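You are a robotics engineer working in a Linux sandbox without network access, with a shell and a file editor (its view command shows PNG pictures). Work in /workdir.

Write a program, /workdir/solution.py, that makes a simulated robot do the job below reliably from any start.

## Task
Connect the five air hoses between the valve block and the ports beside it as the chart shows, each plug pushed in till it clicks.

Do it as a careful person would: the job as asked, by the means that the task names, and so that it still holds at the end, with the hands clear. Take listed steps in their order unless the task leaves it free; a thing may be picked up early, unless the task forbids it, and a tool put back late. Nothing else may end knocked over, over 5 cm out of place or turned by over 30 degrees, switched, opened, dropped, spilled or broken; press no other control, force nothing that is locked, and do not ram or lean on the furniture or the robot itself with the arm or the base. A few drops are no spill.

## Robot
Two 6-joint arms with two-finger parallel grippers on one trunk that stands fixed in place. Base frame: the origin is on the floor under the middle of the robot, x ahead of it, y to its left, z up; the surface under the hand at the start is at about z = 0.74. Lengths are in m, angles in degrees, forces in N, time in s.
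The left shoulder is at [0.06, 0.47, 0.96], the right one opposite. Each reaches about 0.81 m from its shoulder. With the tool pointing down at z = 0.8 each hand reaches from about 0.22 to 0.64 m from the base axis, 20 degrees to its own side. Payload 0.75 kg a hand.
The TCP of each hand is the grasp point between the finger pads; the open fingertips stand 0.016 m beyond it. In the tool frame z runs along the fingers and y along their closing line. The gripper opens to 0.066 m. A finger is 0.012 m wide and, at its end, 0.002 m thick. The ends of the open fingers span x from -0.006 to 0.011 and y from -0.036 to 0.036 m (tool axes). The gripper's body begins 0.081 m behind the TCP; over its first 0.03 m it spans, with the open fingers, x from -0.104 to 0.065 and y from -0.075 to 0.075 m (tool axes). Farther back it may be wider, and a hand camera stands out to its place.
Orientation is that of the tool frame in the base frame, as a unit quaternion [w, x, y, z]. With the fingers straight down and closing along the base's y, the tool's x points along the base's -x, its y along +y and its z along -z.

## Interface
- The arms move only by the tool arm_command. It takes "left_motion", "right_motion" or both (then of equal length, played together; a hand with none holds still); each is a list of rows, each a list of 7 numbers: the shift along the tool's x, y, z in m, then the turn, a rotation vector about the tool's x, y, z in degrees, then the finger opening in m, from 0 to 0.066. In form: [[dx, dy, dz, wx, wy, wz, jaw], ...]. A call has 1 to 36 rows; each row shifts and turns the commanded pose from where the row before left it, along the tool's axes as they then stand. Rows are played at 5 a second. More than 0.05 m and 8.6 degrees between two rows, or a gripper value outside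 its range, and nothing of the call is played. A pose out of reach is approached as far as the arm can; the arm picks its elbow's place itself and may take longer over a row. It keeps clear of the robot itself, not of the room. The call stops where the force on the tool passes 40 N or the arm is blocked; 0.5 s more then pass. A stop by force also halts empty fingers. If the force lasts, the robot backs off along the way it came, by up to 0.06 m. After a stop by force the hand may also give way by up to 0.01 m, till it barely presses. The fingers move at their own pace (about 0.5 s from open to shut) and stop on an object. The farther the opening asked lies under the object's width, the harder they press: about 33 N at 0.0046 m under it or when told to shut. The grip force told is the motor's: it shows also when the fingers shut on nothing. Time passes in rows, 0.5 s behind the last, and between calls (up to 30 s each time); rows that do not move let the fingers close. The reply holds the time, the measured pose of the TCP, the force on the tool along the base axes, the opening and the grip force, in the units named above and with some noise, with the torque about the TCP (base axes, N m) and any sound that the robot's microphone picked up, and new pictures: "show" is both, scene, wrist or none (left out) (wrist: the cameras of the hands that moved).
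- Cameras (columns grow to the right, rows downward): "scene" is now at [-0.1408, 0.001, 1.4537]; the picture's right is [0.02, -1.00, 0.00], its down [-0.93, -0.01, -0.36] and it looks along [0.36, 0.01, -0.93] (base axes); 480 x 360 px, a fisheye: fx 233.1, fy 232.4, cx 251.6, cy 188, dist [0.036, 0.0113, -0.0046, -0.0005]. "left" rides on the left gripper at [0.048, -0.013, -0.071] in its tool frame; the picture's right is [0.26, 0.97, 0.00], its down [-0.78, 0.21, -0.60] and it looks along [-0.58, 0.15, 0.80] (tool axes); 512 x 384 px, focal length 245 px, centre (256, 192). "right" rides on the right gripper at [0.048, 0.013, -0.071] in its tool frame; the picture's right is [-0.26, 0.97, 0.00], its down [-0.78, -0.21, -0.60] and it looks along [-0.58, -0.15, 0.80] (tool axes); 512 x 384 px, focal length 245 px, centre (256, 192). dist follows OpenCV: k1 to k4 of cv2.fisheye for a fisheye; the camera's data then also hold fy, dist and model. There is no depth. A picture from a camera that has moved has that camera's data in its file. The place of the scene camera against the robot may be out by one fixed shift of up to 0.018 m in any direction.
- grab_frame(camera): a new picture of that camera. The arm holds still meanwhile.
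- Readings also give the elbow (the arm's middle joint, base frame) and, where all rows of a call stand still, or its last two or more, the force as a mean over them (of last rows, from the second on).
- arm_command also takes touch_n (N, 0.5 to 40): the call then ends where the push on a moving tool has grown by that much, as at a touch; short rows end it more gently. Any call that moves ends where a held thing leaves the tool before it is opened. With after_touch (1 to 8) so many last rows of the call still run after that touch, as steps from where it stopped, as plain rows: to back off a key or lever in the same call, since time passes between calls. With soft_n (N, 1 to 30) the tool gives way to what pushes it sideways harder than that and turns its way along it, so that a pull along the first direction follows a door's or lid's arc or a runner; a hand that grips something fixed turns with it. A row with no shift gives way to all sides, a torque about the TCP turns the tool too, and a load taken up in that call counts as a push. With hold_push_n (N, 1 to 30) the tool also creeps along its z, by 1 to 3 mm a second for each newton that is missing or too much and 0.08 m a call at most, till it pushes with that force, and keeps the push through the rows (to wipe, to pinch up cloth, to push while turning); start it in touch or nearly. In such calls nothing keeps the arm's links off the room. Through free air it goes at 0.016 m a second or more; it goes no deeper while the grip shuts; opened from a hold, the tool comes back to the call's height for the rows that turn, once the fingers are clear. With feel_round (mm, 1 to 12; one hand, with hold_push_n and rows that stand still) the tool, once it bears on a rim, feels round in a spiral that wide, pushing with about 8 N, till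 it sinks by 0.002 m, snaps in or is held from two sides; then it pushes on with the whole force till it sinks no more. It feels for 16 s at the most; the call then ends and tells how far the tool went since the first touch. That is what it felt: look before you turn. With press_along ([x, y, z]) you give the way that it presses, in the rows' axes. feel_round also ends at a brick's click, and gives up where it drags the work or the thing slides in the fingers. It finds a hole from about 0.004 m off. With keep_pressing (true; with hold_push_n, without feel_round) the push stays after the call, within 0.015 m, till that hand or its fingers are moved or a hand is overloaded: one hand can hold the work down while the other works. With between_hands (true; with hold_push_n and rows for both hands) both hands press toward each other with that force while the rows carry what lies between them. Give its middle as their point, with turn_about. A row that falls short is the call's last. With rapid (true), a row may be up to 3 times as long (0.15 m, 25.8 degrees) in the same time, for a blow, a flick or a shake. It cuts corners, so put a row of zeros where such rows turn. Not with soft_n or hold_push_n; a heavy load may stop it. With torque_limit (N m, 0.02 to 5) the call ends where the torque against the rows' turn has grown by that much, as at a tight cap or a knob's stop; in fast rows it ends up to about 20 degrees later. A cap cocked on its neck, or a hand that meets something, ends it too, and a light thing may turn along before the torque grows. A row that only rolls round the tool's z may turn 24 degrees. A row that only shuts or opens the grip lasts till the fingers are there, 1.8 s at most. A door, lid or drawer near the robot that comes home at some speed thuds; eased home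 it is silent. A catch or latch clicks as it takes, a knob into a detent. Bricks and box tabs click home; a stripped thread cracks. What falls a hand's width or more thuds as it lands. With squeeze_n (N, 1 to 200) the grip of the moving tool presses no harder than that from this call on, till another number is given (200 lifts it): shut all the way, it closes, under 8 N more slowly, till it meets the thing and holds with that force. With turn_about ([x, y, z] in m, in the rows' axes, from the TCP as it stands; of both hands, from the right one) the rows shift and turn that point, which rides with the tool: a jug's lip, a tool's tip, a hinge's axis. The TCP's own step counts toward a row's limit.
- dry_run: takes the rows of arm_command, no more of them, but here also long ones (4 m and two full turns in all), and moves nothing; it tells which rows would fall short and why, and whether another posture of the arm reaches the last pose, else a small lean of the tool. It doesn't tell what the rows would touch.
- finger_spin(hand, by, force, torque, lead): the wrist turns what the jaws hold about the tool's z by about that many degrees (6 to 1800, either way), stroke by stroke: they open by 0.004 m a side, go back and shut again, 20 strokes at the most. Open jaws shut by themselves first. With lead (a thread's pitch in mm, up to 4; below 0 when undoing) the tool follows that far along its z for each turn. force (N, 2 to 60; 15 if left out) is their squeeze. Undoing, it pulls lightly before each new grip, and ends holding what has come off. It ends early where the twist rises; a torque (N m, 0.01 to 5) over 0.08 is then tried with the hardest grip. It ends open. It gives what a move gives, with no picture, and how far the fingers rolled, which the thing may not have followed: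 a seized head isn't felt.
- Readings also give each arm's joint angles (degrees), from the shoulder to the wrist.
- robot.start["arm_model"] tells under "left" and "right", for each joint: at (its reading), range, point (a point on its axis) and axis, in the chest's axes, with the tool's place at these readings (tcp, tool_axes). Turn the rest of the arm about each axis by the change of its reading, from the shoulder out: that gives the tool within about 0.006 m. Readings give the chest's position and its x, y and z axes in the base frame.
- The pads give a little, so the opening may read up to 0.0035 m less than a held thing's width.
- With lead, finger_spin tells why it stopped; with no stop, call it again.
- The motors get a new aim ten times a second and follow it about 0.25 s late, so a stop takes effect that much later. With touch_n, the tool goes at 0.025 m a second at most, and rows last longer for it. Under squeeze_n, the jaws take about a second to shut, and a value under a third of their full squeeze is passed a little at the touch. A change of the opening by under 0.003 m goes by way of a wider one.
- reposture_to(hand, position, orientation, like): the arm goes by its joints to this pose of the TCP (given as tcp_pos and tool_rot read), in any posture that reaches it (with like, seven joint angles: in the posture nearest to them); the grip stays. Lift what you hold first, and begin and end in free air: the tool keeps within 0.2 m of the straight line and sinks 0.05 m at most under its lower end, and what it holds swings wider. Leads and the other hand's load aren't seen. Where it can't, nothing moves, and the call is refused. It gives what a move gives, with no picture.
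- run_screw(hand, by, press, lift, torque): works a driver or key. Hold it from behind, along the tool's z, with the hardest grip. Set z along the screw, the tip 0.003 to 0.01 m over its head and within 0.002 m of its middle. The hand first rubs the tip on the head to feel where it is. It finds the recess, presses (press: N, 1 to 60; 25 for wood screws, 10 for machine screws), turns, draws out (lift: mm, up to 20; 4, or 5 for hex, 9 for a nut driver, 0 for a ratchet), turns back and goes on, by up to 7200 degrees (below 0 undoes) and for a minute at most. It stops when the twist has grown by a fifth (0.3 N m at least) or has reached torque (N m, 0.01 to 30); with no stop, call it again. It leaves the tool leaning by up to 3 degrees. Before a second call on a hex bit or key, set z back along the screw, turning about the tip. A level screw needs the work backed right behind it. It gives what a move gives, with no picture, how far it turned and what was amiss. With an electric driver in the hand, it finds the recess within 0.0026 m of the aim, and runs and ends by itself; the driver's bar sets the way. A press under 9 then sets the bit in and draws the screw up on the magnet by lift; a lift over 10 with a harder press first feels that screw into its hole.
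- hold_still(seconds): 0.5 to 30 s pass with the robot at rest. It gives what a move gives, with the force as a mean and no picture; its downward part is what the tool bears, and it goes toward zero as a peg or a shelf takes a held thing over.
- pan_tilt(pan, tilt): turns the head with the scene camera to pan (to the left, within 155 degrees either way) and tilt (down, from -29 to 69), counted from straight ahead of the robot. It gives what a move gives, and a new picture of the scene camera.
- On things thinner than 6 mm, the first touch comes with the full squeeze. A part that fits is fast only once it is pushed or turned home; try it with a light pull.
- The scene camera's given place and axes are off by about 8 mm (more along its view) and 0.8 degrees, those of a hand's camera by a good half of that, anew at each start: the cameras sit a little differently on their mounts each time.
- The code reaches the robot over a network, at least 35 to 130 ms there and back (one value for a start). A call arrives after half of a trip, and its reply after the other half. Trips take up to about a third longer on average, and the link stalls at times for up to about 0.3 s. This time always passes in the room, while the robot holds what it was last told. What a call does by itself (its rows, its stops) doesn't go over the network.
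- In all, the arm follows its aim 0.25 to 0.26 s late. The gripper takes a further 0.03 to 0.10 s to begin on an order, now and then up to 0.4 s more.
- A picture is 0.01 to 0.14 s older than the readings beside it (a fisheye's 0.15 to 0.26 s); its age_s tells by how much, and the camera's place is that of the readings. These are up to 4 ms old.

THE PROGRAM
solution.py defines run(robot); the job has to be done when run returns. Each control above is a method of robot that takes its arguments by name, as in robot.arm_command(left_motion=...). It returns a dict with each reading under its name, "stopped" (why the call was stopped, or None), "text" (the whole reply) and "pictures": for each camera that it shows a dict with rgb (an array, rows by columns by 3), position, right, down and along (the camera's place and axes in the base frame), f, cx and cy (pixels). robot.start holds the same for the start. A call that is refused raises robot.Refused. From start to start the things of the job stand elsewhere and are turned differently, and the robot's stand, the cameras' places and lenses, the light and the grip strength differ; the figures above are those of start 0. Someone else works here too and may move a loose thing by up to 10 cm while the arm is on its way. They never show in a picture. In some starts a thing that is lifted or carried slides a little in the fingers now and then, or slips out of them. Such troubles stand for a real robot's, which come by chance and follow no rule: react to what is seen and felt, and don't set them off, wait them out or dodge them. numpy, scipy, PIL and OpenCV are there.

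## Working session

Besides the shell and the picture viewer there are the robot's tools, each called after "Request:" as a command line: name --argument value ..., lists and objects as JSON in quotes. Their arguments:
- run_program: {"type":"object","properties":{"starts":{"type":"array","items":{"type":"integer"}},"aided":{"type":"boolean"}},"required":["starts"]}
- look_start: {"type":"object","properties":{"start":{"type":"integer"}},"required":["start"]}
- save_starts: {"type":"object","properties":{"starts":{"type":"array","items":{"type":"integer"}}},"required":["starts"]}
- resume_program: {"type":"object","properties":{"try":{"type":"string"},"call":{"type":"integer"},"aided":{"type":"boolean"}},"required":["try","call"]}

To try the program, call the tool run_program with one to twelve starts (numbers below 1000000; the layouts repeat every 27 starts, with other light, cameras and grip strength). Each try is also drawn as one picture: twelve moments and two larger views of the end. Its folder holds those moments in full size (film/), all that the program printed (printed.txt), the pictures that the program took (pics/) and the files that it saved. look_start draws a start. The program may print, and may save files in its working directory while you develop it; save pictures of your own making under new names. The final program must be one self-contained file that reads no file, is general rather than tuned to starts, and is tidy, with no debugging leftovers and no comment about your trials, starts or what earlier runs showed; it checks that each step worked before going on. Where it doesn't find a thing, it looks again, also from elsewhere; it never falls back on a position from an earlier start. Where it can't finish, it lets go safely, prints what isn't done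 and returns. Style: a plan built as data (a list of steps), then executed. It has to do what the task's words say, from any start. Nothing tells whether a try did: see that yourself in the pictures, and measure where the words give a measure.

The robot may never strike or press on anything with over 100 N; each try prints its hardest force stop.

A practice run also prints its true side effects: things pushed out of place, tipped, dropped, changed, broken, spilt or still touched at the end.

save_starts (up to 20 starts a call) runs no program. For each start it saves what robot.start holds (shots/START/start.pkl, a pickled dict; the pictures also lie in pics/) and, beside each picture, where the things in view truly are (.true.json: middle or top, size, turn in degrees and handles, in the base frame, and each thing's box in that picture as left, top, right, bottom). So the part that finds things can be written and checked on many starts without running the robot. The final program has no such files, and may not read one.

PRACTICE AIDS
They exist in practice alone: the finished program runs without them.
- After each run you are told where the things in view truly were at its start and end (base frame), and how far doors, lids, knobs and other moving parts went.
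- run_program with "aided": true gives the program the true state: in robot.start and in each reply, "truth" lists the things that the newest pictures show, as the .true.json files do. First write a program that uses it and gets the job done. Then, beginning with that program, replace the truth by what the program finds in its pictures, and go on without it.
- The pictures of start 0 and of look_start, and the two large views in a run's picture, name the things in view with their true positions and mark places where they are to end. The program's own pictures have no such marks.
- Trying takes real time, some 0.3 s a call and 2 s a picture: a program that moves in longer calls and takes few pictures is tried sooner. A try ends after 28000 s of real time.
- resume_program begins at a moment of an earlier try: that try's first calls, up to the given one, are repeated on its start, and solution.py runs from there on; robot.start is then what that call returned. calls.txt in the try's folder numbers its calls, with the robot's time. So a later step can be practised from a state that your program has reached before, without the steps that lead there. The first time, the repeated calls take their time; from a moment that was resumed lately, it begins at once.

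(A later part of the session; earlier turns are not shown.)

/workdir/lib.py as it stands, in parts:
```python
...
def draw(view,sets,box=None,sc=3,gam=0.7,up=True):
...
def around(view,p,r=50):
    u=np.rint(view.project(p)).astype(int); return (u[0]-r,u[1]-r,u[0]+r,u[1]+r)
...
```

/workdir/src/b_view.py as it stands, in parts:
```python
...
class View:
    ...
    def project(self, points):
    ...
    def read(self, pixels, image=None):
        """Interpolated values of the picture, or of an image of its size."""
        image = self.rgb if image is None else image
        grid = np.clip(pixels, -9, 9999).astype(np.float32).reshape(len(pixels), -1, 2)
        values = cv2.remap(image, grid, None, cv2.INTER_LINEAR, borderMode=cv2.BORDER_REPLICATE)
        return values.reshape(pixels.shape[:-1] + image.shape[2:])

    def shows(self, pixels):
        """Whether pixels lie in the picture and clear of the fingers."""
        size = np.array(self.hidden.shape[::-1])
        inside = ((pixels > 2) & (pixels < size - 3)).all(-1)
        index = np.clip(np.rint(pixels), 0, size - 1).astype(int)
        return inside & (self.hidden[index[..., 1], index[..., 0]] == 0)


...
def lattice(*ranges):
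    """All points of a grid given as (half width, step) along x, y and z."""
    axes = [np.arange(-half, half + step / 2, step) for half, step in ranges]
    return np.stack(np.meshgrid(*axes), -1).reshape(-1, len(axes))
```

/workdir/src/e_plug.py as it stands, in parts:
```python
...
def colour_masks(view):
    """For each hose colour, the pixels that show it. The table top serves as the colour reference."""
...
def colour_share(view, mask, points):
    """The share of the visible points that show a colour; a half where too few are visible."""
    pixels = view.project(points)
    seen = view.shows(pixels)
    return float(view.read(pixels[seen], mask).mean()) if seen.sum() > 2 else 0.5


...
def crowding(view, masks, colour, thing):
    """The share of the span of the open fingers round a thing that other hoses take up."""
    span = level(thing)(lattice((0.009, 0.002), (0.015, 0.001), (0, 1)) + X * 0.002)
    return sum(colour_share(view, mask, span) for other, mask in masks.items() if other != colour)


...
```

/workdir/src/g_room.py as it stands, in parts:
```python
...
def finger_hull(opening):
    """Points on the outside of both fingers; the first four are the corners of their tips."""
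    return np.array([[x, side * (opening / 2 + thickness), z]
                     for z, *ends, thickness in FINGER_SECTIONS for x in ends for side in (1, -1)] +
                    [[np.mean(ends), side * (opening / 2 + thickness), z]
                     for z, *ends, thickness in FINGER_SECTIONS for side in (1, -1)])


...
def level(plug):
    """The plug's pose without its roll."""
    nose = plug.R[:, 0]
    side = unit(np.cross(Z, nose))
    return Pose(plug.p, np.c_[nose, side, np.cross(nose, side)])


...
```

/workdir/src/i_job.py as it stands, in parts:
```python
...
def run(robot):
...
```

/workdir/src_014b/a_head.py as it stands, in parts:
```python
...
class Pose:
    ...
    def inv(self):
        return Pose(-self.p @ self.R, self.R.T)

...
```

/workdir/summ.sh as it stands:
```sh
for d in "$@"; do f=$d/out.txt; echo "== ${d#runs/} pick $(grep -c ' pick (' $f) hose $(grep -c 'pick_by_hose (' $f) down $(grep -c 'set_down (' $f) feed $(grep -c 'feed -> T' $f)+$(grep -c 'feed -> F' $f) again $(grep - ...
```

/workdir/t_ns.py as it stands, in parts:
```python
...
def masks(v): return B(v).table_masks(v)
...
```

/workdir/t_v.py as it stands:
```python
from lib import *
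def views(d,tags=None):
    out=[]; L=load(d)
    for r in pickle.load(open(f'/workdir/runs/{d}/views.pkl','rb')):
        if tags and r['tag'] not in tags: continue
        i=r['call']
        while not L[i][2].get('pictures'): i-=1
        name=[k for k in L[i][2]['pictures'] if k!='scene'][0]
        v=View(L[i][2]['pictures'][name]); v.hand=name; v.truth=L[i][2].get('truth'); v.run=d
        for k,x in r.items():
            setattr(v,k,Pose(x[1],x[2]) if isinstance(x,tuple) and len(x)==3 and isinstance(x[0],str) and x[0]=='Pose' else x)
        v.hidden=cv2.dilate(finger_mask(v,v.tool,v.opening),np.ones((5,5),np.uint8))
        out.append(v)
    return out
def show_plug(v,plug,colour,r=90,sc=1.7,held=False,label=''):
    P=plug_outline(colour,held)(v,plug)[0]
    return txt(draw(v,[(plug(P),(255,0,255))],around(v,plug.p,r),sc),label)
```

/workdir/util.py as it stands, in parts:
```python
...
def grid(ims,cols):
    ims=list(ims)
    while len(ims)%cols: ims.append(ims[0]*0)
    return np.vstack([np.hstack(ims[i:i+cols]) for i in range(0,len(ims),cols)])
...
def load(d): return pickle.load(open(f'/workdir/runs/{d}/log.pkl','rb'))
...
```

View /workdir/start0/pics/000_scene.png

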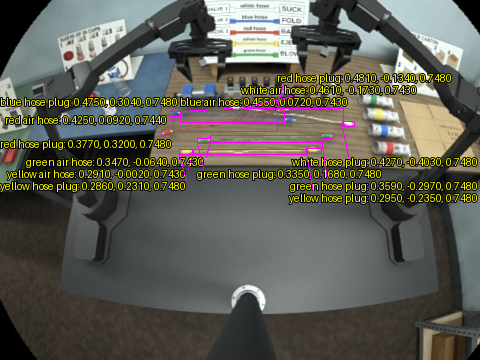

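```bash
cd /workdir && cat t_lay.py; python t_lay.py 2>&1 | head -60; ls runs/019_start7 runs/019_start7/film; cat lib.py | head -30; cat t_ns.py | head -30
```

```text
from util import *
LAY=pickle.load(open('lay.pkl','rb'))
OFF={0:(0,0),1:(0,.1),2:(.05,-.1),3:(0,0),4:(0,0),5:(0,-.05),11:(0,-.05),7:(0,-.1),12:(0,-.1),17:(0,.1),24:(.05,-.1)}
P={s:pickle.load(open(f'shots/{s}/start.pkl','rb'))['pictures']['scene'] for s in range(27)}
def o(s,off):
    raw=cv2.GaussianBlur(ortho(P[s],.25+off[0],.62+off[0],-.75+off[1],.6+off[1],.76,.005).astype(np.float32),(0,0),1.5)[:74,:270]
    im=np.log(raw+10); im=im-im.mean(2,keepdims=True); im-=np.median(im,(0,1)); im[raw.max(2)<60]=np.nan
    return im
M=np.nanmedian([o(s,f) for s,f in OFF.items()],0)
for s in range(27):
    c=sorted((np.nanmean(np.minimum(np.abs(o(s,(dx,dy))-M),.4)),dx,dy) for dx in(-.05,0,.05,.1) for dy in(-.15,-.1,-.05,0,.05,.1,.15))
    if s in OFF and OFF[s]!=c[0][1:]: print('differs',s,c[:2])
    else: OFF[s]=c[0][1:]
print(dict(sorted(OFF.items()))); pickle.dump(OFF,open('off.pkl','wb'))
C=dict(red=(230,40,40),blue=(60,110,255),green=(40,170,60),yellow=(230,200,40),white=(255,255,255))
ims=[];near=[]
for s in range(27):
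    im=np.full((150,390,3),70,np.uint8); f=np.array([.511,-.02])+OFF[s]
    px=lambda p:(int(180-p[1]*450),int(15-p[0]*450))
    for y,h in[(.265,.02),(.175,.02),(0,.115),(-.175,.02),(-.24,.02),(-.305,.02)]: cv2.rectangle(im,px((.03,y+h)),px((0,y-h)),(0,0,0),-1)
    for (n,_),t in LAY[s].items():
        if 'air hose' in n:
            c=np.array(t['corners'])[:,:2]-f; a=c[c[:,1].argmax()];b=c[c[:,1].argmin()]; m=np.array(t['centre'][:2])-f
            cv2.polylines(im,[np.array([px(a),px(m),px(b)])],0,C[n.split()[0]],1,cv2.LINE_AA)
        if 'plug' in n:
            c=np.array(t['centre'][:2])-f; a=np.radians(t['yaw']+90); d=np.array([np.cos(a),np.sin(a)])*.015
            cv2.line(im,px(c-d),px(c+d),C[n.split()[0]],6)
            if c[0]>-.04 or t['centre'][2]>.7495: near.append((s,n.split()[0],(c*1000).round().astype(int).tolist(),(t['yaw']+90)%180-90,t['centre'][2],t['tilt']))
    ims.append(txt(cv2.copyMakeBorder(im,1,1,1,1,0),s))
wr('a',grid(ims,4)); print(*near,sep='\n')
/workdir/t_lay.py:9: RuntimeWarning: All-NaN slice encountered
  M=np.nanmedian([o(s,f) for s,f in OFF.items()],0)
differs 2 [(np.float32(0.033238523), 0.05, -0.15), (np.float32(0.035130024), 0.05, -0.1)]
differs 3 [(np.float32(0.030690756), 0, -0.05), (np.float32(0.035640705), 0, 0)]
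{0: (0, 0), 1: (0, 0.1), 2: (0.05, -0.1), 3: (0, 0), 4: (0, 0), 5: (0, -0.05), 6: (0, 0), 7: (0, -0.1), 8: (0, 0), 9: (-0.05, 0), 10: (0, 0), 11: (0, -0.05), 12: (0, -0.1), 13: (0, 0), 14: (0, 0.05), 15: (0, 0), 16: (-0.05, 0.05), 17: (0, 0.1), 18: (0, 0), 19: (-0.05, 0), 20: (0, -0.15), 21: (0, 0), 22: (0, 0), 23: (0, 0.1), 24: (0.05, -0.1), 25: (-0.05, 0.05), 26: (0, 0.05)}
(0, 'blue', [-36, 324], -7.0, 0.748, 90)
(0, 'white', [-15, 78], -8.0, 0.748, 90)
(0, 'red', [-30, -114], 15.0, 0.748, 90)
(1, 'blue', [-13, 311], -2.0, 0.748, 90)
(1, 'blue', [-36, -151], 10.0, 0.748, 90)
(1, 'white', [-24, 239], 0.0, 0.748, 90)
(1, 'white', [-24, -225], -1.0, 0.748, 90)
(1, 'green', [-81, 87], 13.0, 0.752, 94)
(2, 'blue', [-9, 232], -4.0, 0.748, 90)
(3, 'blue', [-17, -242], 4.0, 0.748, 90)
(4, 'blue', [-38, 338], -1.0, 0.748, 90)
(5, 'blue', [-35, 271], -10.0, 0.748, 90)
(5, 'white', [-13, 105], -18.0, 0.748, 90)
(6, 'white', [-22, 177], -12.0, 0.748, 90)
(7, 'blue', [5, 341], -5.0, 0.748, 91)
(7, 'white', [-31, 165], 1.0, 0.748, 90)
(7, 'white', [-18, -300], 2.0, 0.748, 90)
(8, 'white', [-37, 176], -2.0, 0.748, 90)
(9, 'blue', [35, 351], -4.0, 0.748, 90)
(9, 'blue', [4, -115], -4.0, 0.748, 90)
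(9, 'white', [37, 208], -4.0, 0.748, 90)
(9, 'white', [7, -257], -4.0, 0.748, 90)
(10, 'blue', [-32, 222], 0.0, 0.748, 90)
(10, 'blue', [-31, -244], 0.0, 0.748, 90)
(11, 'white', [-14, -339], 11.0, 0.748, 90)
(11, 'red', [-13, 227], 0.0, 0.748, 90)
(12, 'blue', [1, 341], -10.0, 0.748, 90)
(12, 'white', [-25, 147], -9.0, 0.748, 90)
(12, 'red', [-20, -237], 8.0, 0.748, 90)
(13, 'blue', [-26, 171], 2.0, 0.748, 90)
(13, 'blue', [-18, -295], 1.0, 0.748, 90)
(14, 'blue', [-31, 274], -1.0, 0.748, 90)
(15, 'blue', [-38, -165], -7.0, 0.748, 90)
(15, 'white', [-30, 200], -12.0, 0.748, 90)
(16, 'blue', [30, 231], -4.0, 0.748, 90)
(16, 'blue', [14, -234], -1.0, 0.748, 90)
(16, 'white', [1, 133], -24.0, 0.748, 90)
(16, 'white', [-8, -320], -1.0, 0.748, 90)
(17, 'blue', [-7, 322], -4.0, 0.748, 90)
(17, 'blue', [-20, -143], 2.0, 0.748, 90)
(17, 'white', [-10, 108], -6.0, 0.748, 90)
(18, 'white', [-7, 230], -1.0, 0.748, 90)
(18, 'white', [-14, -236], -1.0, 0.748, 90)
(19, 'blue', [3, 295], 1.0, 0.748, 90)
(19, 'blue', [9, -171], 1.0, 0.748, 90)
(19, 'white', [15, 91], -14.0, 0.748, 90)
(20, 'blue', [-19, -73], 4.0, 0.748, 90)
(20, 'white', [-13, 212], -20.0, 0.748, 90)
(21, 'blue', [-17, -173], 8.0, 0.748, 90)
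(21, 'white', [-33, -288], 6.0, 0.748, 90)
(22, 'white', [-15, 94], -12.0, 0.748, 90)
(22, 'red', [-38, 294], 1.0, 0.748, 90)
(22, 'red', [-28, -172], -1.0, 0.748, 90)
(23, 'blue', [-28, -180], 13.0, 0.748, 89)
(23, 'white', [-18, 185], -6.0, 0.748, 90)
runs/019_start7:
calls.txt
film
film.png
log.pkl
out.txt
pics
printed.txt
solution.py
views.pkl

runs/019_start7/film:
00_0s.png
01_81s.png
02_193s.png
03_408s.png
04_776s.png
05_1061s.png
06_1309s.png
07_1792s.png
08_2454s.png
09_3018s.png
10_3524s.png
11_4007s.png
import glob,sys
for _f in sorted(glob.glob('/workdir/src/*.py')): exec(compile(open(_f).read(),_f,'exec'))
from util import grid,wr,load,txt,pickle
from base import q2m
def draw(view,sets,box=None,sc=3,gam=0.7,up=True):
    "sets: list of (points3d, colour)"
    im=(255*(np.asarray(view.data['rgb'])/255.)**gam).astype(np.uint8)
    x0,y0,x1,y1=box or (0,0,im.shape[1],im.shape[0])
    im=cv2.warpAffine(im,np.array([[sc,0,(0.5-x0)*sc-0.5],[0,sc,(0.5-y0)*sc-0.5]],float),(int((x1-x0)*sc),int((y1-y0)*sc)),flags=cv2.INTER_CUBIC)
    for P,c in sets:
        if len(P)==0: continue
        for u in (view.project(P)-[x0,y0]+0.5)*sc-0.5:
            if np.abs(u).max()<1e4: cv2.circle(im,(int(round(u[0])),int(round(u[1]))),1 if sc>1.6 else 0,c,-1)
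    return np.ascontiguousarray(im[::-1,::-1]) if up else im
def around(view,p,r=50):
    u=np.rint(view.project(p)).astype(int); return (u[0]-r,u[1]-r,u[0]+r,u[1]+r)
def shape_step(items,get,set_,sig,eps=1e-7):
    "items: (view,outline,pose,expected,spread,pivot). One Gauss-Newton step on shared shape parameters."
    x=np.array(get(),float); n=len(x); H=np.diag(1/np.array(sig)**2.); g=np.zeros(n); rs=[]
    for view,outline,pose,expected,spread,pivot in items:
        pivot=pivot or expected; spread=np.array(spread,float)
        set_(x); P,N,T=outline(view,pose)
        if len(P)<10: continue
        u=view.project(pose(P)); off,st=edge_peaks(view,u,N,T,3)
        w=st*np.exp(-0.5*(off/1.2)**2); miss=(w*off).sum(1)/(w.sum(1)+1e-9); w=w.max(1)
        J=[]
        try:
            for k in range(n):
                set_(x+np.eye(n)[k]*eps); J.append(((view.project(pose(outline(view,pose)[0]))-u)*N).sum(1)/eps)
        except ValueError: continue
from t_v import *
import lib
class B(Bench):
    def __init__(s,v): s.panel=v.panel; s.taken=v.taken
def masks(v): return B(v).table_masks(v)
if __name__=='__main__':
    ims=[]
    for d in sys.argv[1:]:
      for v in views(d,('nospot',)):
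        m=masks(v)[v.colour]; got=[]
        f0=lib.fit_outline
        def f(*a,**k):
            r=f0(*a,**k); got.append(r); return r
        lib.fit_outline=f
        r=find_plugs(v,m,v.colour,Pose([*v.plug.p[:2],v.panel.p[2]-.037]),(.07,.07)); lib.fit_outline=f0
        print(d,v.call,v.colour,[round(q,2) for q,_ in r],[(round(m_,2),round(hose_share(v,m,p),1),round(body_share(v,m,p),1)) for p,m_ in got])
        best=max(got,key=lambda g:g[1])[0] if got else v.plug
        im=draw(v,[(best(plug_outline(v.colour)(v,best)[0]),(255,0,255))],around(v,v.plug.p,80),1.3)
        ims.append(txt(im,f'{d[-2:]} {v.call} {v.colour}'))
    wr('a',grid(ims,5))
```

```bash
cd /workdir && sh summ.sh runs/019_*; cat t_crowd.py; cat t_drag.py
```

```text
== 019_start1 pick 21 hose 7 down 10 feed 10+0 again 0 real 1629 cpu 196
      1  the left arm was stopped: the held thing left the tool; th
== 019_start11 pick 21 hose 5 down 8 feed 10+0 again 0 real 1445 cpu 147
      1  the fingers lost their hold
      2  the white plug is no longer where it was seen
== 019_start17 pick 21 hose 6 down 8 feed 10+1 again 0 real 1648 cpu 181
      1  the blue plug is no longer where it was seen
      1  the fingers did not close on the thing alone
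      1  the fingers lost their hold
== 019_start18 pick 22 hose 4 down 11 feed 10+0 again 0 real 1466 cpu 177
      1  the fingers did not close on the thing alone
      1  the fingers lost their hold
== 019_start22 pick 18 hose 4 down 5 feed 10+0 again 0 real 1489 cpu 144
      2  the fingers lost their hold
      1  the right arm was stopped: the held thing left the tool; 
== 019_start7 pick 54 hose 19 down 11 feed 10+4 again 5 real 4214 cpu 443
white hose: NOT connected to port 1
     13  something is in the fingers' way
      1  the blue plug is no longer where it was seen
      2  the fingers lost their hold
      1  the right arm was stopped: the arm was blocked; the comm
      1  the right arm was stopped: the force on the tool passed 
      1  the right arm was stopped: the held thing left the tool; 
      2  the white hose is not connected
     16  the white plug is no longer where it was seen
== 019_start8 pick 17 hose 3 down 7 feed 10+0 again 0 real 1247 cpu 111
== 019_start9 pick 10 hose 2 down 4 feed 6+1 again 0 real 9422 cpu 539
yellow hose: NOT connected to port 4 and EJECT
green hose: NOT connected to port 5 and BLOW
     42  no loose green plug is to be seen
     42  no loose yellow plug is to be seen
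      3  the green hose is not connected
      3  the yellow hose is not connected
from t_ns import *
R=[]
for d in sorted(glob.glob('runs/014_*')+glob.glob('runs/018_*')):
    V=views(d[5:],('spot','held'))
    for v,n in zip(V,V[1:]+[None]):
        if v.tag!='spot': continue
        m=masks(v); P=level(v.plug)(lattice((0.01,0.002),(0.015,0.001),(0,1))-Z*0.003)
        sh={c:colour_share(v,m[c],P) for c in m if c!=v.colour}; c=max(sh,key=sh.get)
        R.append((sum(sh.values()),c,v,P))
R.sort(key=lambda r:-r[0]); print(len(R),[round(r[0],2) for r in R[:50]])
wr('a',grid([txt(draw(v,[(P[[0,10,-1,-11]],(255,0,255))],around(v,v.plug.p,60),1.6),f'{v.run[-2:]} {v.call} {v.colour[0]} {c[0]}{s:.2f}') for s,c,v,P in R[:24]],6))
from t_v import *
for d in sorted(glob.glob('runs/'+sys.argv[1]+'*')):
    d=d[5:]; L=load(d); V=views(d,('hose',)); o=[]
    for v in V:
        if v.call>720: break
        h=v.hand; i=v.call+1
        while i<v.call+12 and not (L[i][1].get(h+'_motion') and (abs(L[i][1][h+'_motion'][-1][6]-0.003)<1e-4 or L[i][2].get('pictures'))): i+=1
        if L[i][2].get('pictures') or i==v.call+12: o.append('-'); continue
        j=i
        while not L[j][1].get(h+'_motion') or abs(L[j][1][h+'_motion'][-1][6]-0.003)<1e-4: j+=1
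        def P(k,ref):
            T=[np.array(t['centre']) for t in L[k][2].get('truth') or [] if t['name']==v.colour+' hose plug']
            return min(T,key=lambda c:np.linalg.norm(c-ref)) if T else ref*np.nan
        p0=P(v.call,v.plug.p); mv=np.subtract(L[j][2][h+'_tcp_pos'],L[i][2][h+'_tcp_pos']); p1=P(j+1,p0+mv)
        o.append(f"{v.call}{v.colour[0]} d{np.linalg.norm(p0-v.plug.p)*1e3:.0f} o{L[i][2][h+'_opening']*1e3:.1f}/{L[j-1][2][h+'_opening']*1e3:.1f} F{L[i][2][h+'_grasp_force']:.0f}/{L[j-1][2][h+'_grasp_force']:.0f} mv{mv[0]*1e3:.0f},{mv[1]*1e3:.0f} got{(p1-p0)[0]*1e3:.0f},{(p1-p0)[1]*1e3:.0f}")
    print(d[-2:],' | '.join(o))
```

View /workdir/v/a.png

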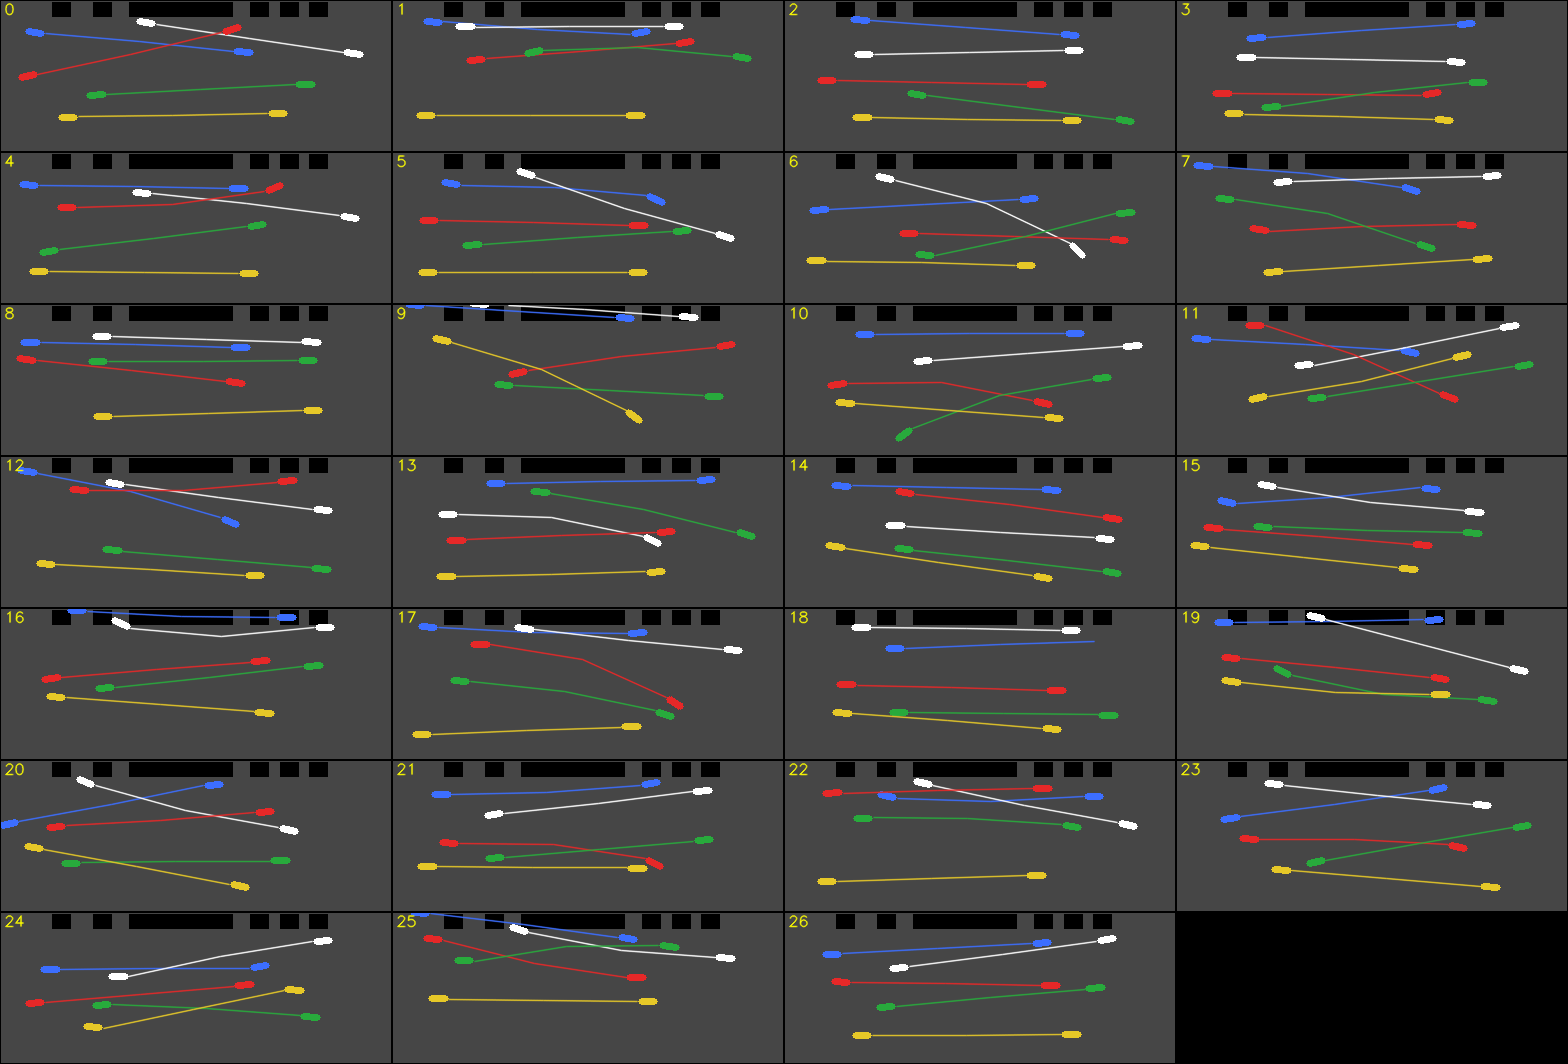

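View /workdir/runs/019_start8/film.png

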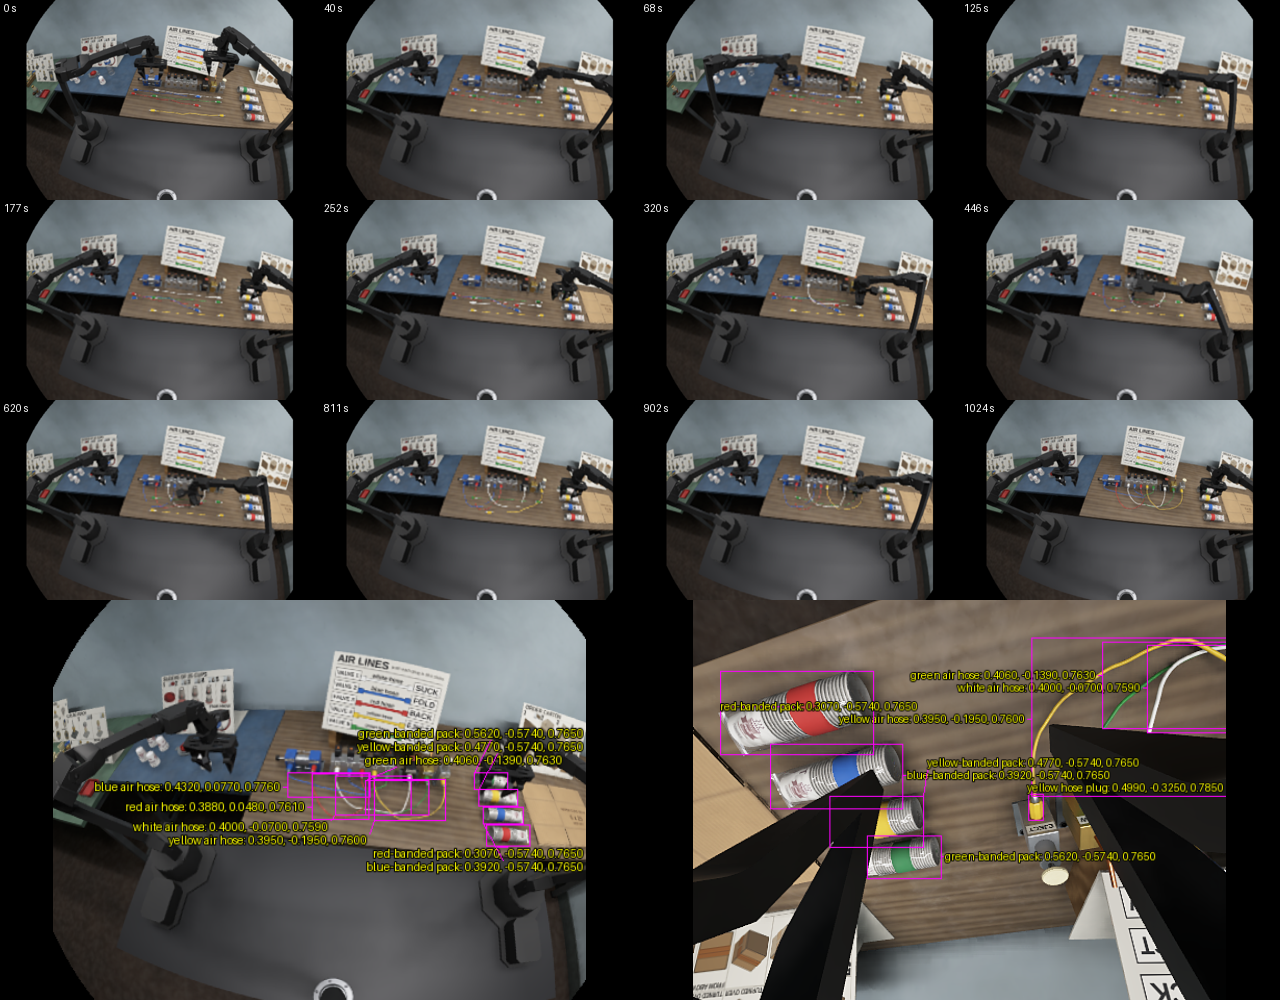

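```bash
cd /workdir && cat > t_mos.py <<'E'
# plan-view mosaics of the table from the latest survey views before given calls
from t_v import *
def mosaic(V,upto,res=.0016):
    V=[v for v in V if v.call<=upto]
    x,y=np.mgrid[0.03:-0.31:-res,0.42:-0.48:-res]; im=np.zeros(x.shape+(3,),np.uint8)
    for v in V:
        P=v.panel(np.dstack([x,y,0*x-.04])); u=v.project(P); ok=v.shows(u)&(np.abs(y-v.station[1])<.26)
        im[ok]=(255*(v.read(u,np.asarray(v.data['rgb']))/255.)**.7).astype(np.uint8)[ok]
    return im
if __name__=='__main__':
    ims=[]
    for d in sys.argv[1:]:
        V=views(d,('survey',)); V=[v for v in V if len(v.taken)>=8]
        for v in (V[0],V[-1]):
            ims.append(txt(cv2.resize(draw(v,[],sc=1),(400,300),interpolation=cv2.INTER_AREA),f'{d} {v.call} {len(v.taken)}'))
    wr('a',grid(ims,4))
E
python t_mos.py 019_start1 019_start8 019_start11 019_start17 019_start18 019_start22
```

```text
(no output)
```

View /workdir/v/a.png

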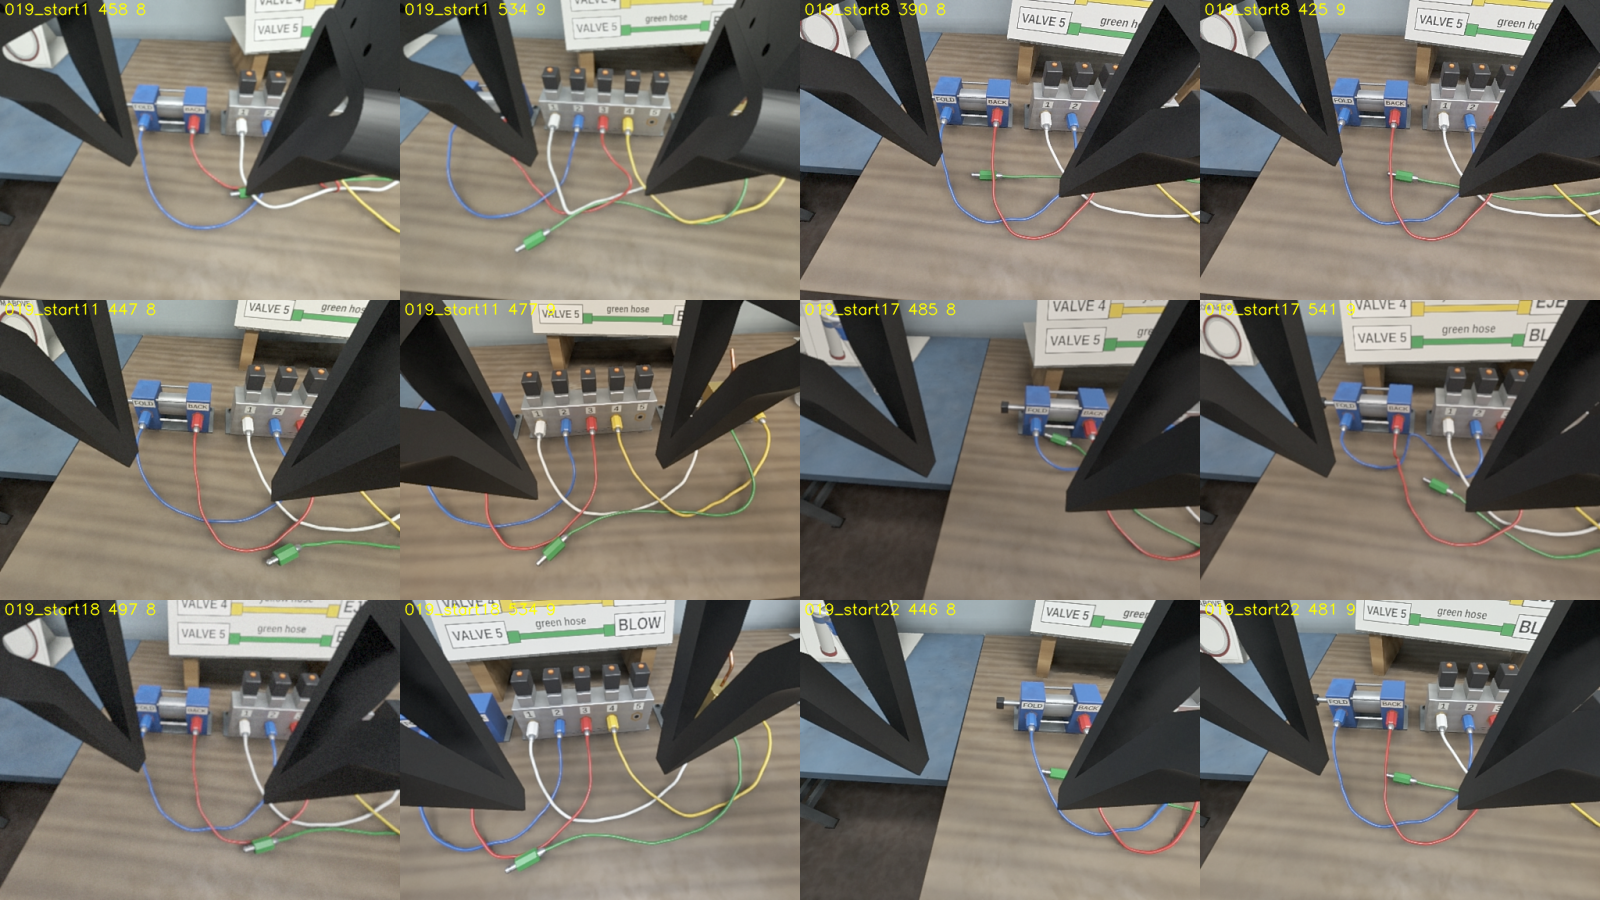

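```bash
cd /workdir && cat > t_cr2.py <<'E'
from t_ns import *
R=[]
for d in sorted(glob.glob('runs/019_*')):
    d=d[5:]; L=load(d); V=views(d,('spot','held','hose','survey'))
    for v,n in zip(V,V[1:]+[None]):
        if v.tag!='spot' or v.call>640: continue
        m=masks(v); lv=level(v.plug)
        side=[lv(lattice((0.009,0.002),(0.004,0.001),(0,1))+[0.002,s*0.013,-0.003]) for s in (1,-1)]
        top=lv(lattice((0.009,0.002),(0.005,0.001),(0,1))+[0.002,0,0.008])
        sh={c:[colour_share(v,m[c],P) for P in side+[top]] for c in m if c!=v.colour}; c=max(sh,key=lambda c:max(sh[c]))
        tot=np.sum(list(sh.values()),0); out=''
        if n is not None and n.tag=='held':
            h=n.tool.inv()*n.plug; tip=h.inv()(finger_hull(0)[:4].mean(0)); out=f'o{n.opening*1e3:.1f} t{tip[2]*1e3:.1f}'
        R.append((tot.max(),c,v,np.concatenate(side),tot,out,crowding(v,m,v.colour,v.plug)))
R.sort(key=lambda r:-r[0]); print(len(R),[round(float(r[0]),2) for r in R[:70]])
T=[float(r[5].split('t')[1]) for r in R if r[5]]; print('tip',np.percentile(T,[2,10,50,90,98]),len(T)); print(sorted(float(r[5][1:5]) for r in R if r[5])[-12:])
wr('a',grid([txt(txt(draw(v,[(P[[0,9,80,89,90,99,-1,-10]],(255,0,255))],around(v,v.plug.p,55),1.7),f'{v.run[9:]} {v.call} {v.colour[0]} {c[0]}{s:.2f} {cr:.2f}',s=.45),o,(4,180)) for s,c,v,P,t,o,cr in R[:40]],8))
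E
python t_cr2.py
```

```text
bash:  4863 Killed                     python t_cr2.py
```

View /workdir/v/a.png

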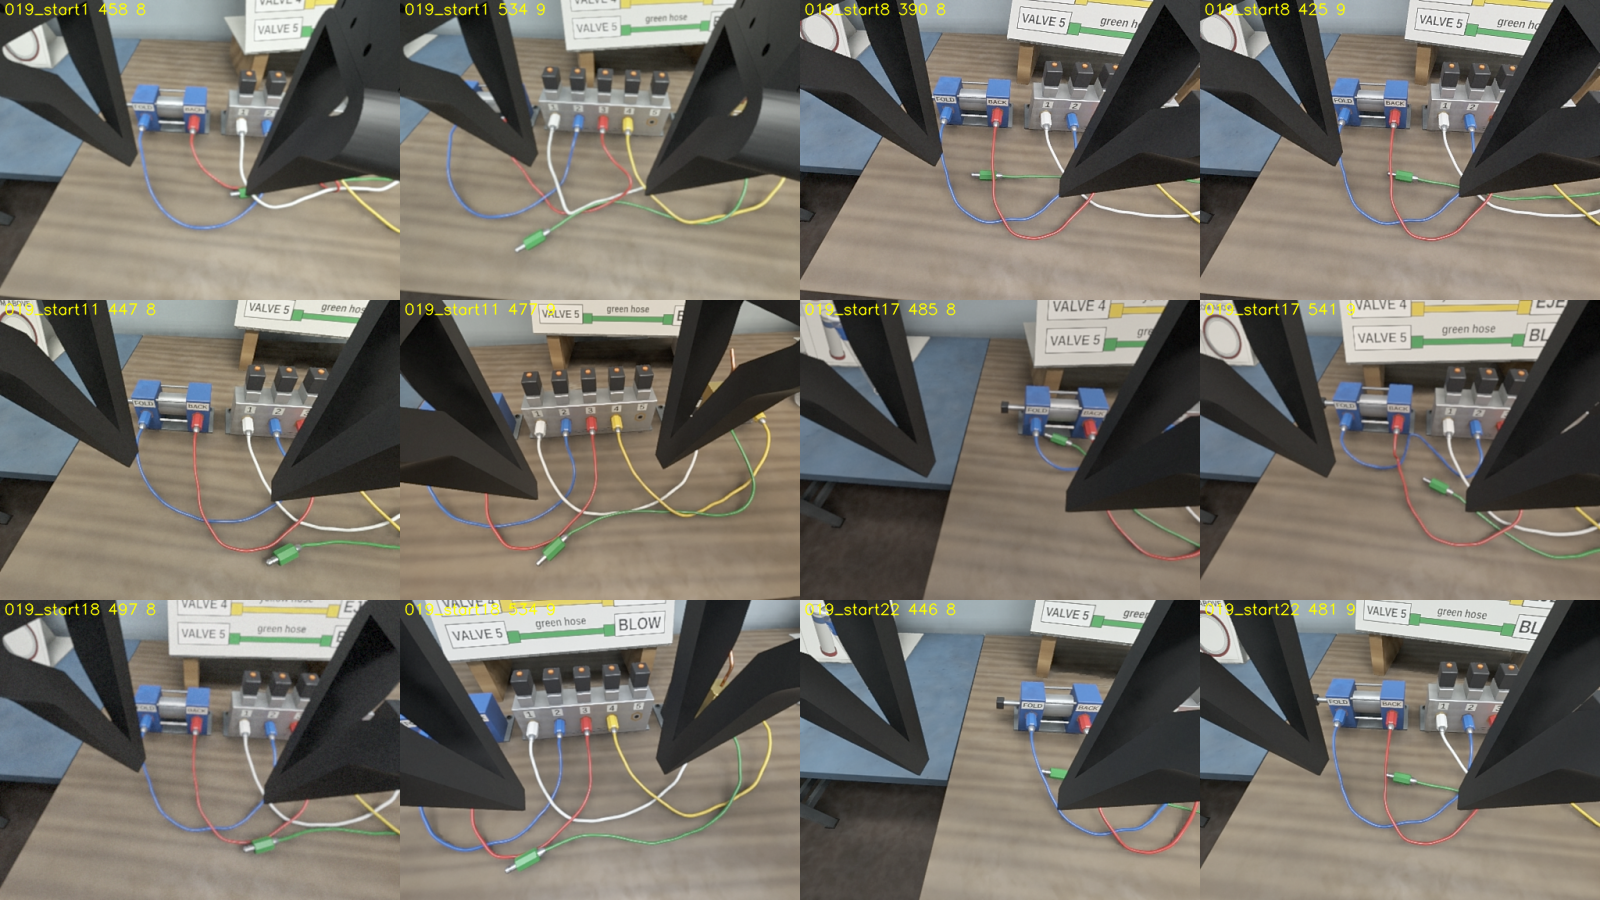

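```bash
cd /workdir && free -m | head -2; df -h . | tail -1; du -sh runs; python - <<'E'
import pickle
for d,n in (('019_start9',420),('019_start7',760)):
    L=pickle.load(open(f'runs/{d}/log.pkl','rb'))[:n]; pickle.dump(L,open(f'runs/{d}/log.pkl','wb')); del L
    V=[v for v in pickle.load(open(f'runs/{d}/views.pkl','rb')) if v['call']<n]; pickle.dump(V,open(f'runs/{d}/views.pkl','wb'))
E
sed -i "s/V=views(d,('spot','held','hose','survey'))/V=views(d,('spot','held','hose'))/; s/ L=load(d); V=/ V=/" t_cr2.py; python t_cr2.py
```

```text
               total        used        free      shared  buff/cache   available
Mem:            3987         276        3795          13          79        3710
/dev/vda        252G  6.2G   76G   8% /
4.7G	runs
156 [2.0, 2.0, 2.0, 2.0, 0.65, 0.62, 0.6, 0.58, 0.53, 0.51, 0.5, 0.5, 0.5, 0.49, 0.49, 0.48, 0.48, 0.48, 0.46, 0.45, 0.44, 0.43, 0.43, 0.43, 0.42, 0.42, 0.41, 0.4, 0.39, 0.38, 0.38, 0.37, 0.36, 0.36, 0.35, 0.35, 0.35, 0.34, 0.34, 0.34, 0.33, 0.33, 0.31, 0.28, 0.26, 0.24, 0.23, 0.22, 0.19, 0.13, 0.12, 0.06, 0.04, 0.03, 0.03, 0.01, 0.01, 0.01, 0.01, 0.0, 0.0, 0.0, 0.0, 0.0, 0.0, 0.0, 0.0, 0.0, 0.0, 0.0]
tip [-8.264 -7.3   -6.5   -3.1   -0.726] 110
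[16.0, 16.0, 16.0, 16.1, 16.1, 16.2, 16.2, 16.2, 16.2, 16.2, 16.7, 17.3]
```

View /workdir/v/a.png

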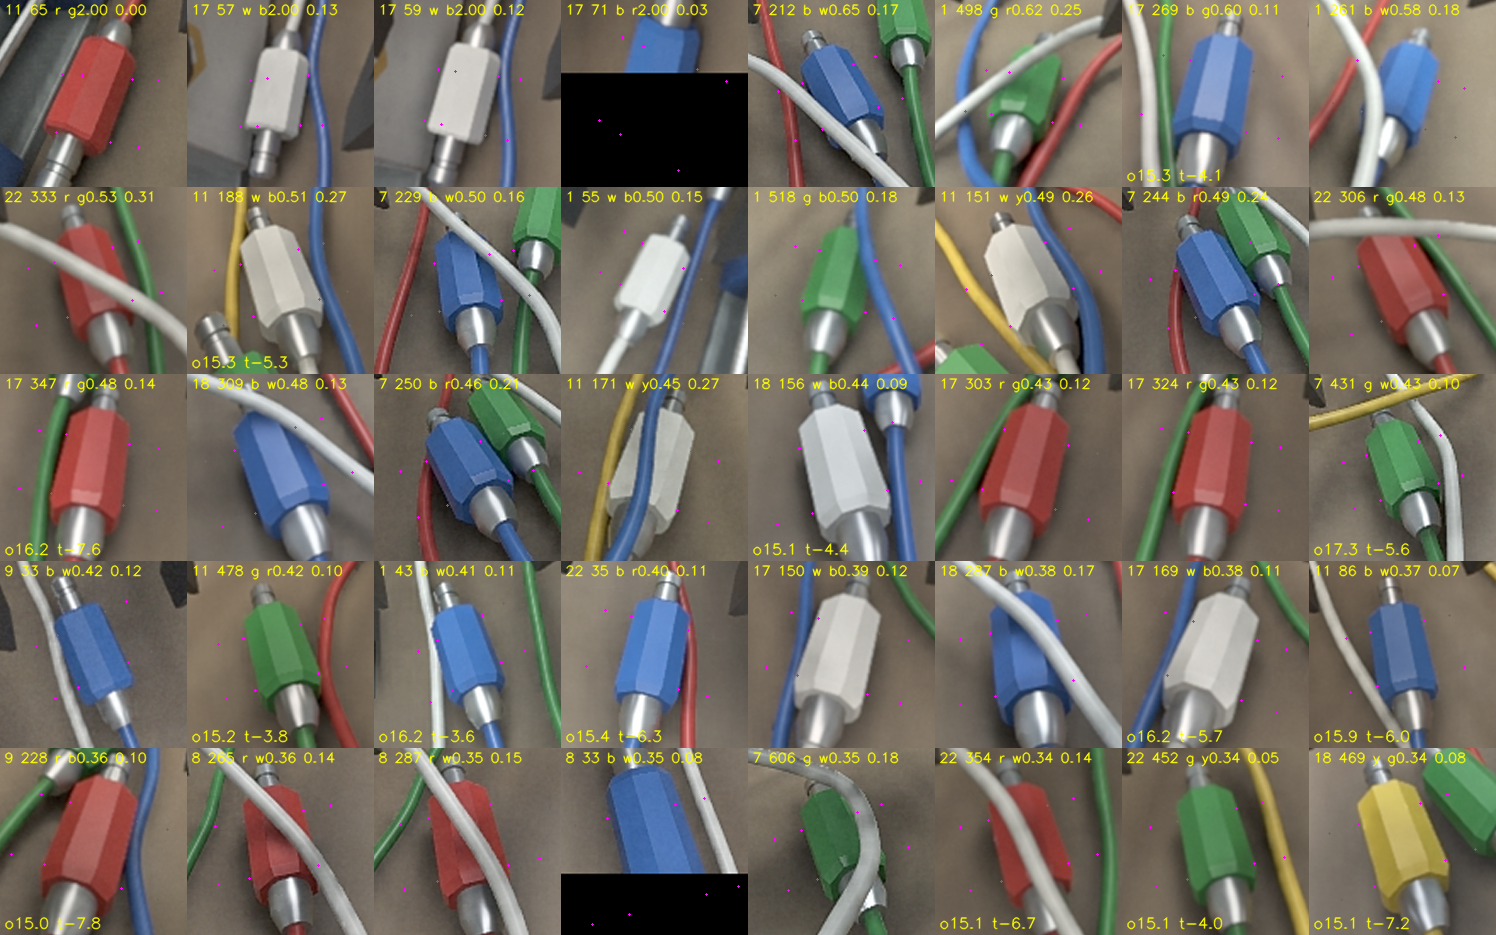

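```bash
cd /workdir && cp -r src src_019 && ls -la v/a.png
```

```text
-rw-r--r-- 1 agent agent 2093540 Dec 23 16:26 v/a.png
```

```bash
cd /workdir && python t_drag.py 019 2>&1 | tail -9; cat > t_cr3.py <<'E'
from t_ns import *
R=[]
for d in sorted(glob.glob('runs/'+sys.argv[1]+'*')):
    d=d[5:]
    for v in views(d,('held',)):
        if v.opening<.011: continue
        m=colour_masks(v)
        top=v.plug(lattice((0.012,0.002),(0.006,0.001),(0,1))+[0.0,0,0.008])
        sh={c:colour_share(v,m[c],top) for c in m if c!=v.colour}; c=max(sh,key=sh.get)
        R.append((sum(sh.values()),v.opening,txt(draw(v,[(top[[0,12,-13,-1]],(255,0,255))],around(v,v.plug.p,80),1.2),f'{v.run[9:]} {v.call} {v.colour[0]} {c[0]}{sh[c]:.2f} o{v.opening*1e3:.1f}',s=.45)))
R.sort(key=lambda r:-r[0]); print(len(R),[round(float(r[0]),2) for r in R[:30]])
wr('a',grid([r[2] for r in R[:16]+sorted(R[16:],key=lambda r:-r[1])[:8]],8))
E
python t_cr3.py 019
```

```text
t1 58w d37 o4.6/3.6 F3/4 mv-112,-1 got-124,5 | 76w d39 o3.6/3.6 F2/3 mv-125,-10 got-128,-11 | 93b d112 o4.3/4.0 F2/0 mv-80,1 got1,0 | 115b d89 o3.6/3.6 F5/6 mv-91,4 got-94,4 | 266b d117 o4.0/3.6 F3/2 mv-22,66 got-20,65 | 501g d50 o5.6/5.3 F10/9 mv-61,1 got-46,8 | 521g d29 o3.6/3.6 F2/2 mv-42,-15 got-38,-14
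11 50w d42 o4.2/3.1 F0/0 mv-76,4 got-23,2 | 69r d45 o3.6/3.6 F3/3 mv-126,-5 got-127,-1 | 136w d142 o3.6/3.6 F3/3 mv-94,2 got-39,-13 | 156w d65 o5.9/6.2 F12/9 mv-61,-5 got-46,-4 | 174w d49 o6.9/6.9 F20/21 mv28,-5 got6,9
17 62w d77 o2.8/2.8 F32/32 mv3,-1 got0,0 | 112b d39 o3.6/3.6 F3/3 mv-95,45 got-98,31 | 127w d62 o5.7/5.6 F10/10 mv-165,-15 got-159,-16 | 153w d48 o3.4/3.1 F20/20 mv-1,-1 got0,0 | 306r d48 o3.6/3.5 F4/3 mv-45,3 got-40,3 | 327r d66 o4.1/3.6 F5/3 mv-42,-0 got-12,-438
18 64w d387 o3.8/3.8 F4/4 mv-114,-27 got-7,-47 | 206w d55 o4.1/3.8 F9/4 mv10,-1 got1,-7 | 290b d55 o4.7/2.9 F4/0 mv18,48 got-3,3 | 312b d39 o3.8/3.8 F2/4 mv21,65 got17,64
22 76r d61 o3.6/3.4 F5/5 mv-66,2 got-60,-6 | 92w d35 o3.9/3.6 F4/3 mv-136,8 got-145,22 | 309r d44 o3.9/3.4 F5/4 mv-30,1 got-18,0 | 336r d54 o3.9/3.6 F6/5 mv-44,-1 got-26,13
t7 64w d54 o3.6/3.6 F3/3 mv-77,-1 got-77,-2 | 215b d53 o5.8/5.4 F14/12 mv1,36 got1,31 | 232b d69 o4.3/4.3 F3/4 mv-46,42 got-5,59 | 253b d64 o4.0/3.6 F3/3 mv29,78 got7,69 | 609g d41 o3.6/3.6 F3/3 mv-120,-10 got-119,-27 | 661g d104 o4.0/3.6 F3/3 mv-62,-58 got-10,-57
t8 216r d59 o3.7/3.5 F4/5 mv-31,-23 got0,-4 | 268r d68 o3.7/3.7 F3/3 mv-30,-15 got-12,4 | 290r d39 o3.7/3.9 F2/3 mv-33,-12 got-26,-18
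t9 36b d90 o3.8/3.5 F6/5 mv-56,11 got-43,13 | 79w d49 o3.5/3.5 F5/4 mv-80,-36 got-86,-32
112 [0.24, 0.19, 0.09, 0.09, 0.06, 0.06, 0.06, 0.06, 0.05, 0.05, 0.04, 0.04, 0.04, 0.04, 0.03, 0.03, 0.03, 0.03, 0.03, 0.02, 0.02, 0.02, 0.02, 0.02, 0.02, 0.01, 0.01, 0.01, 0.01, 0.01]
```

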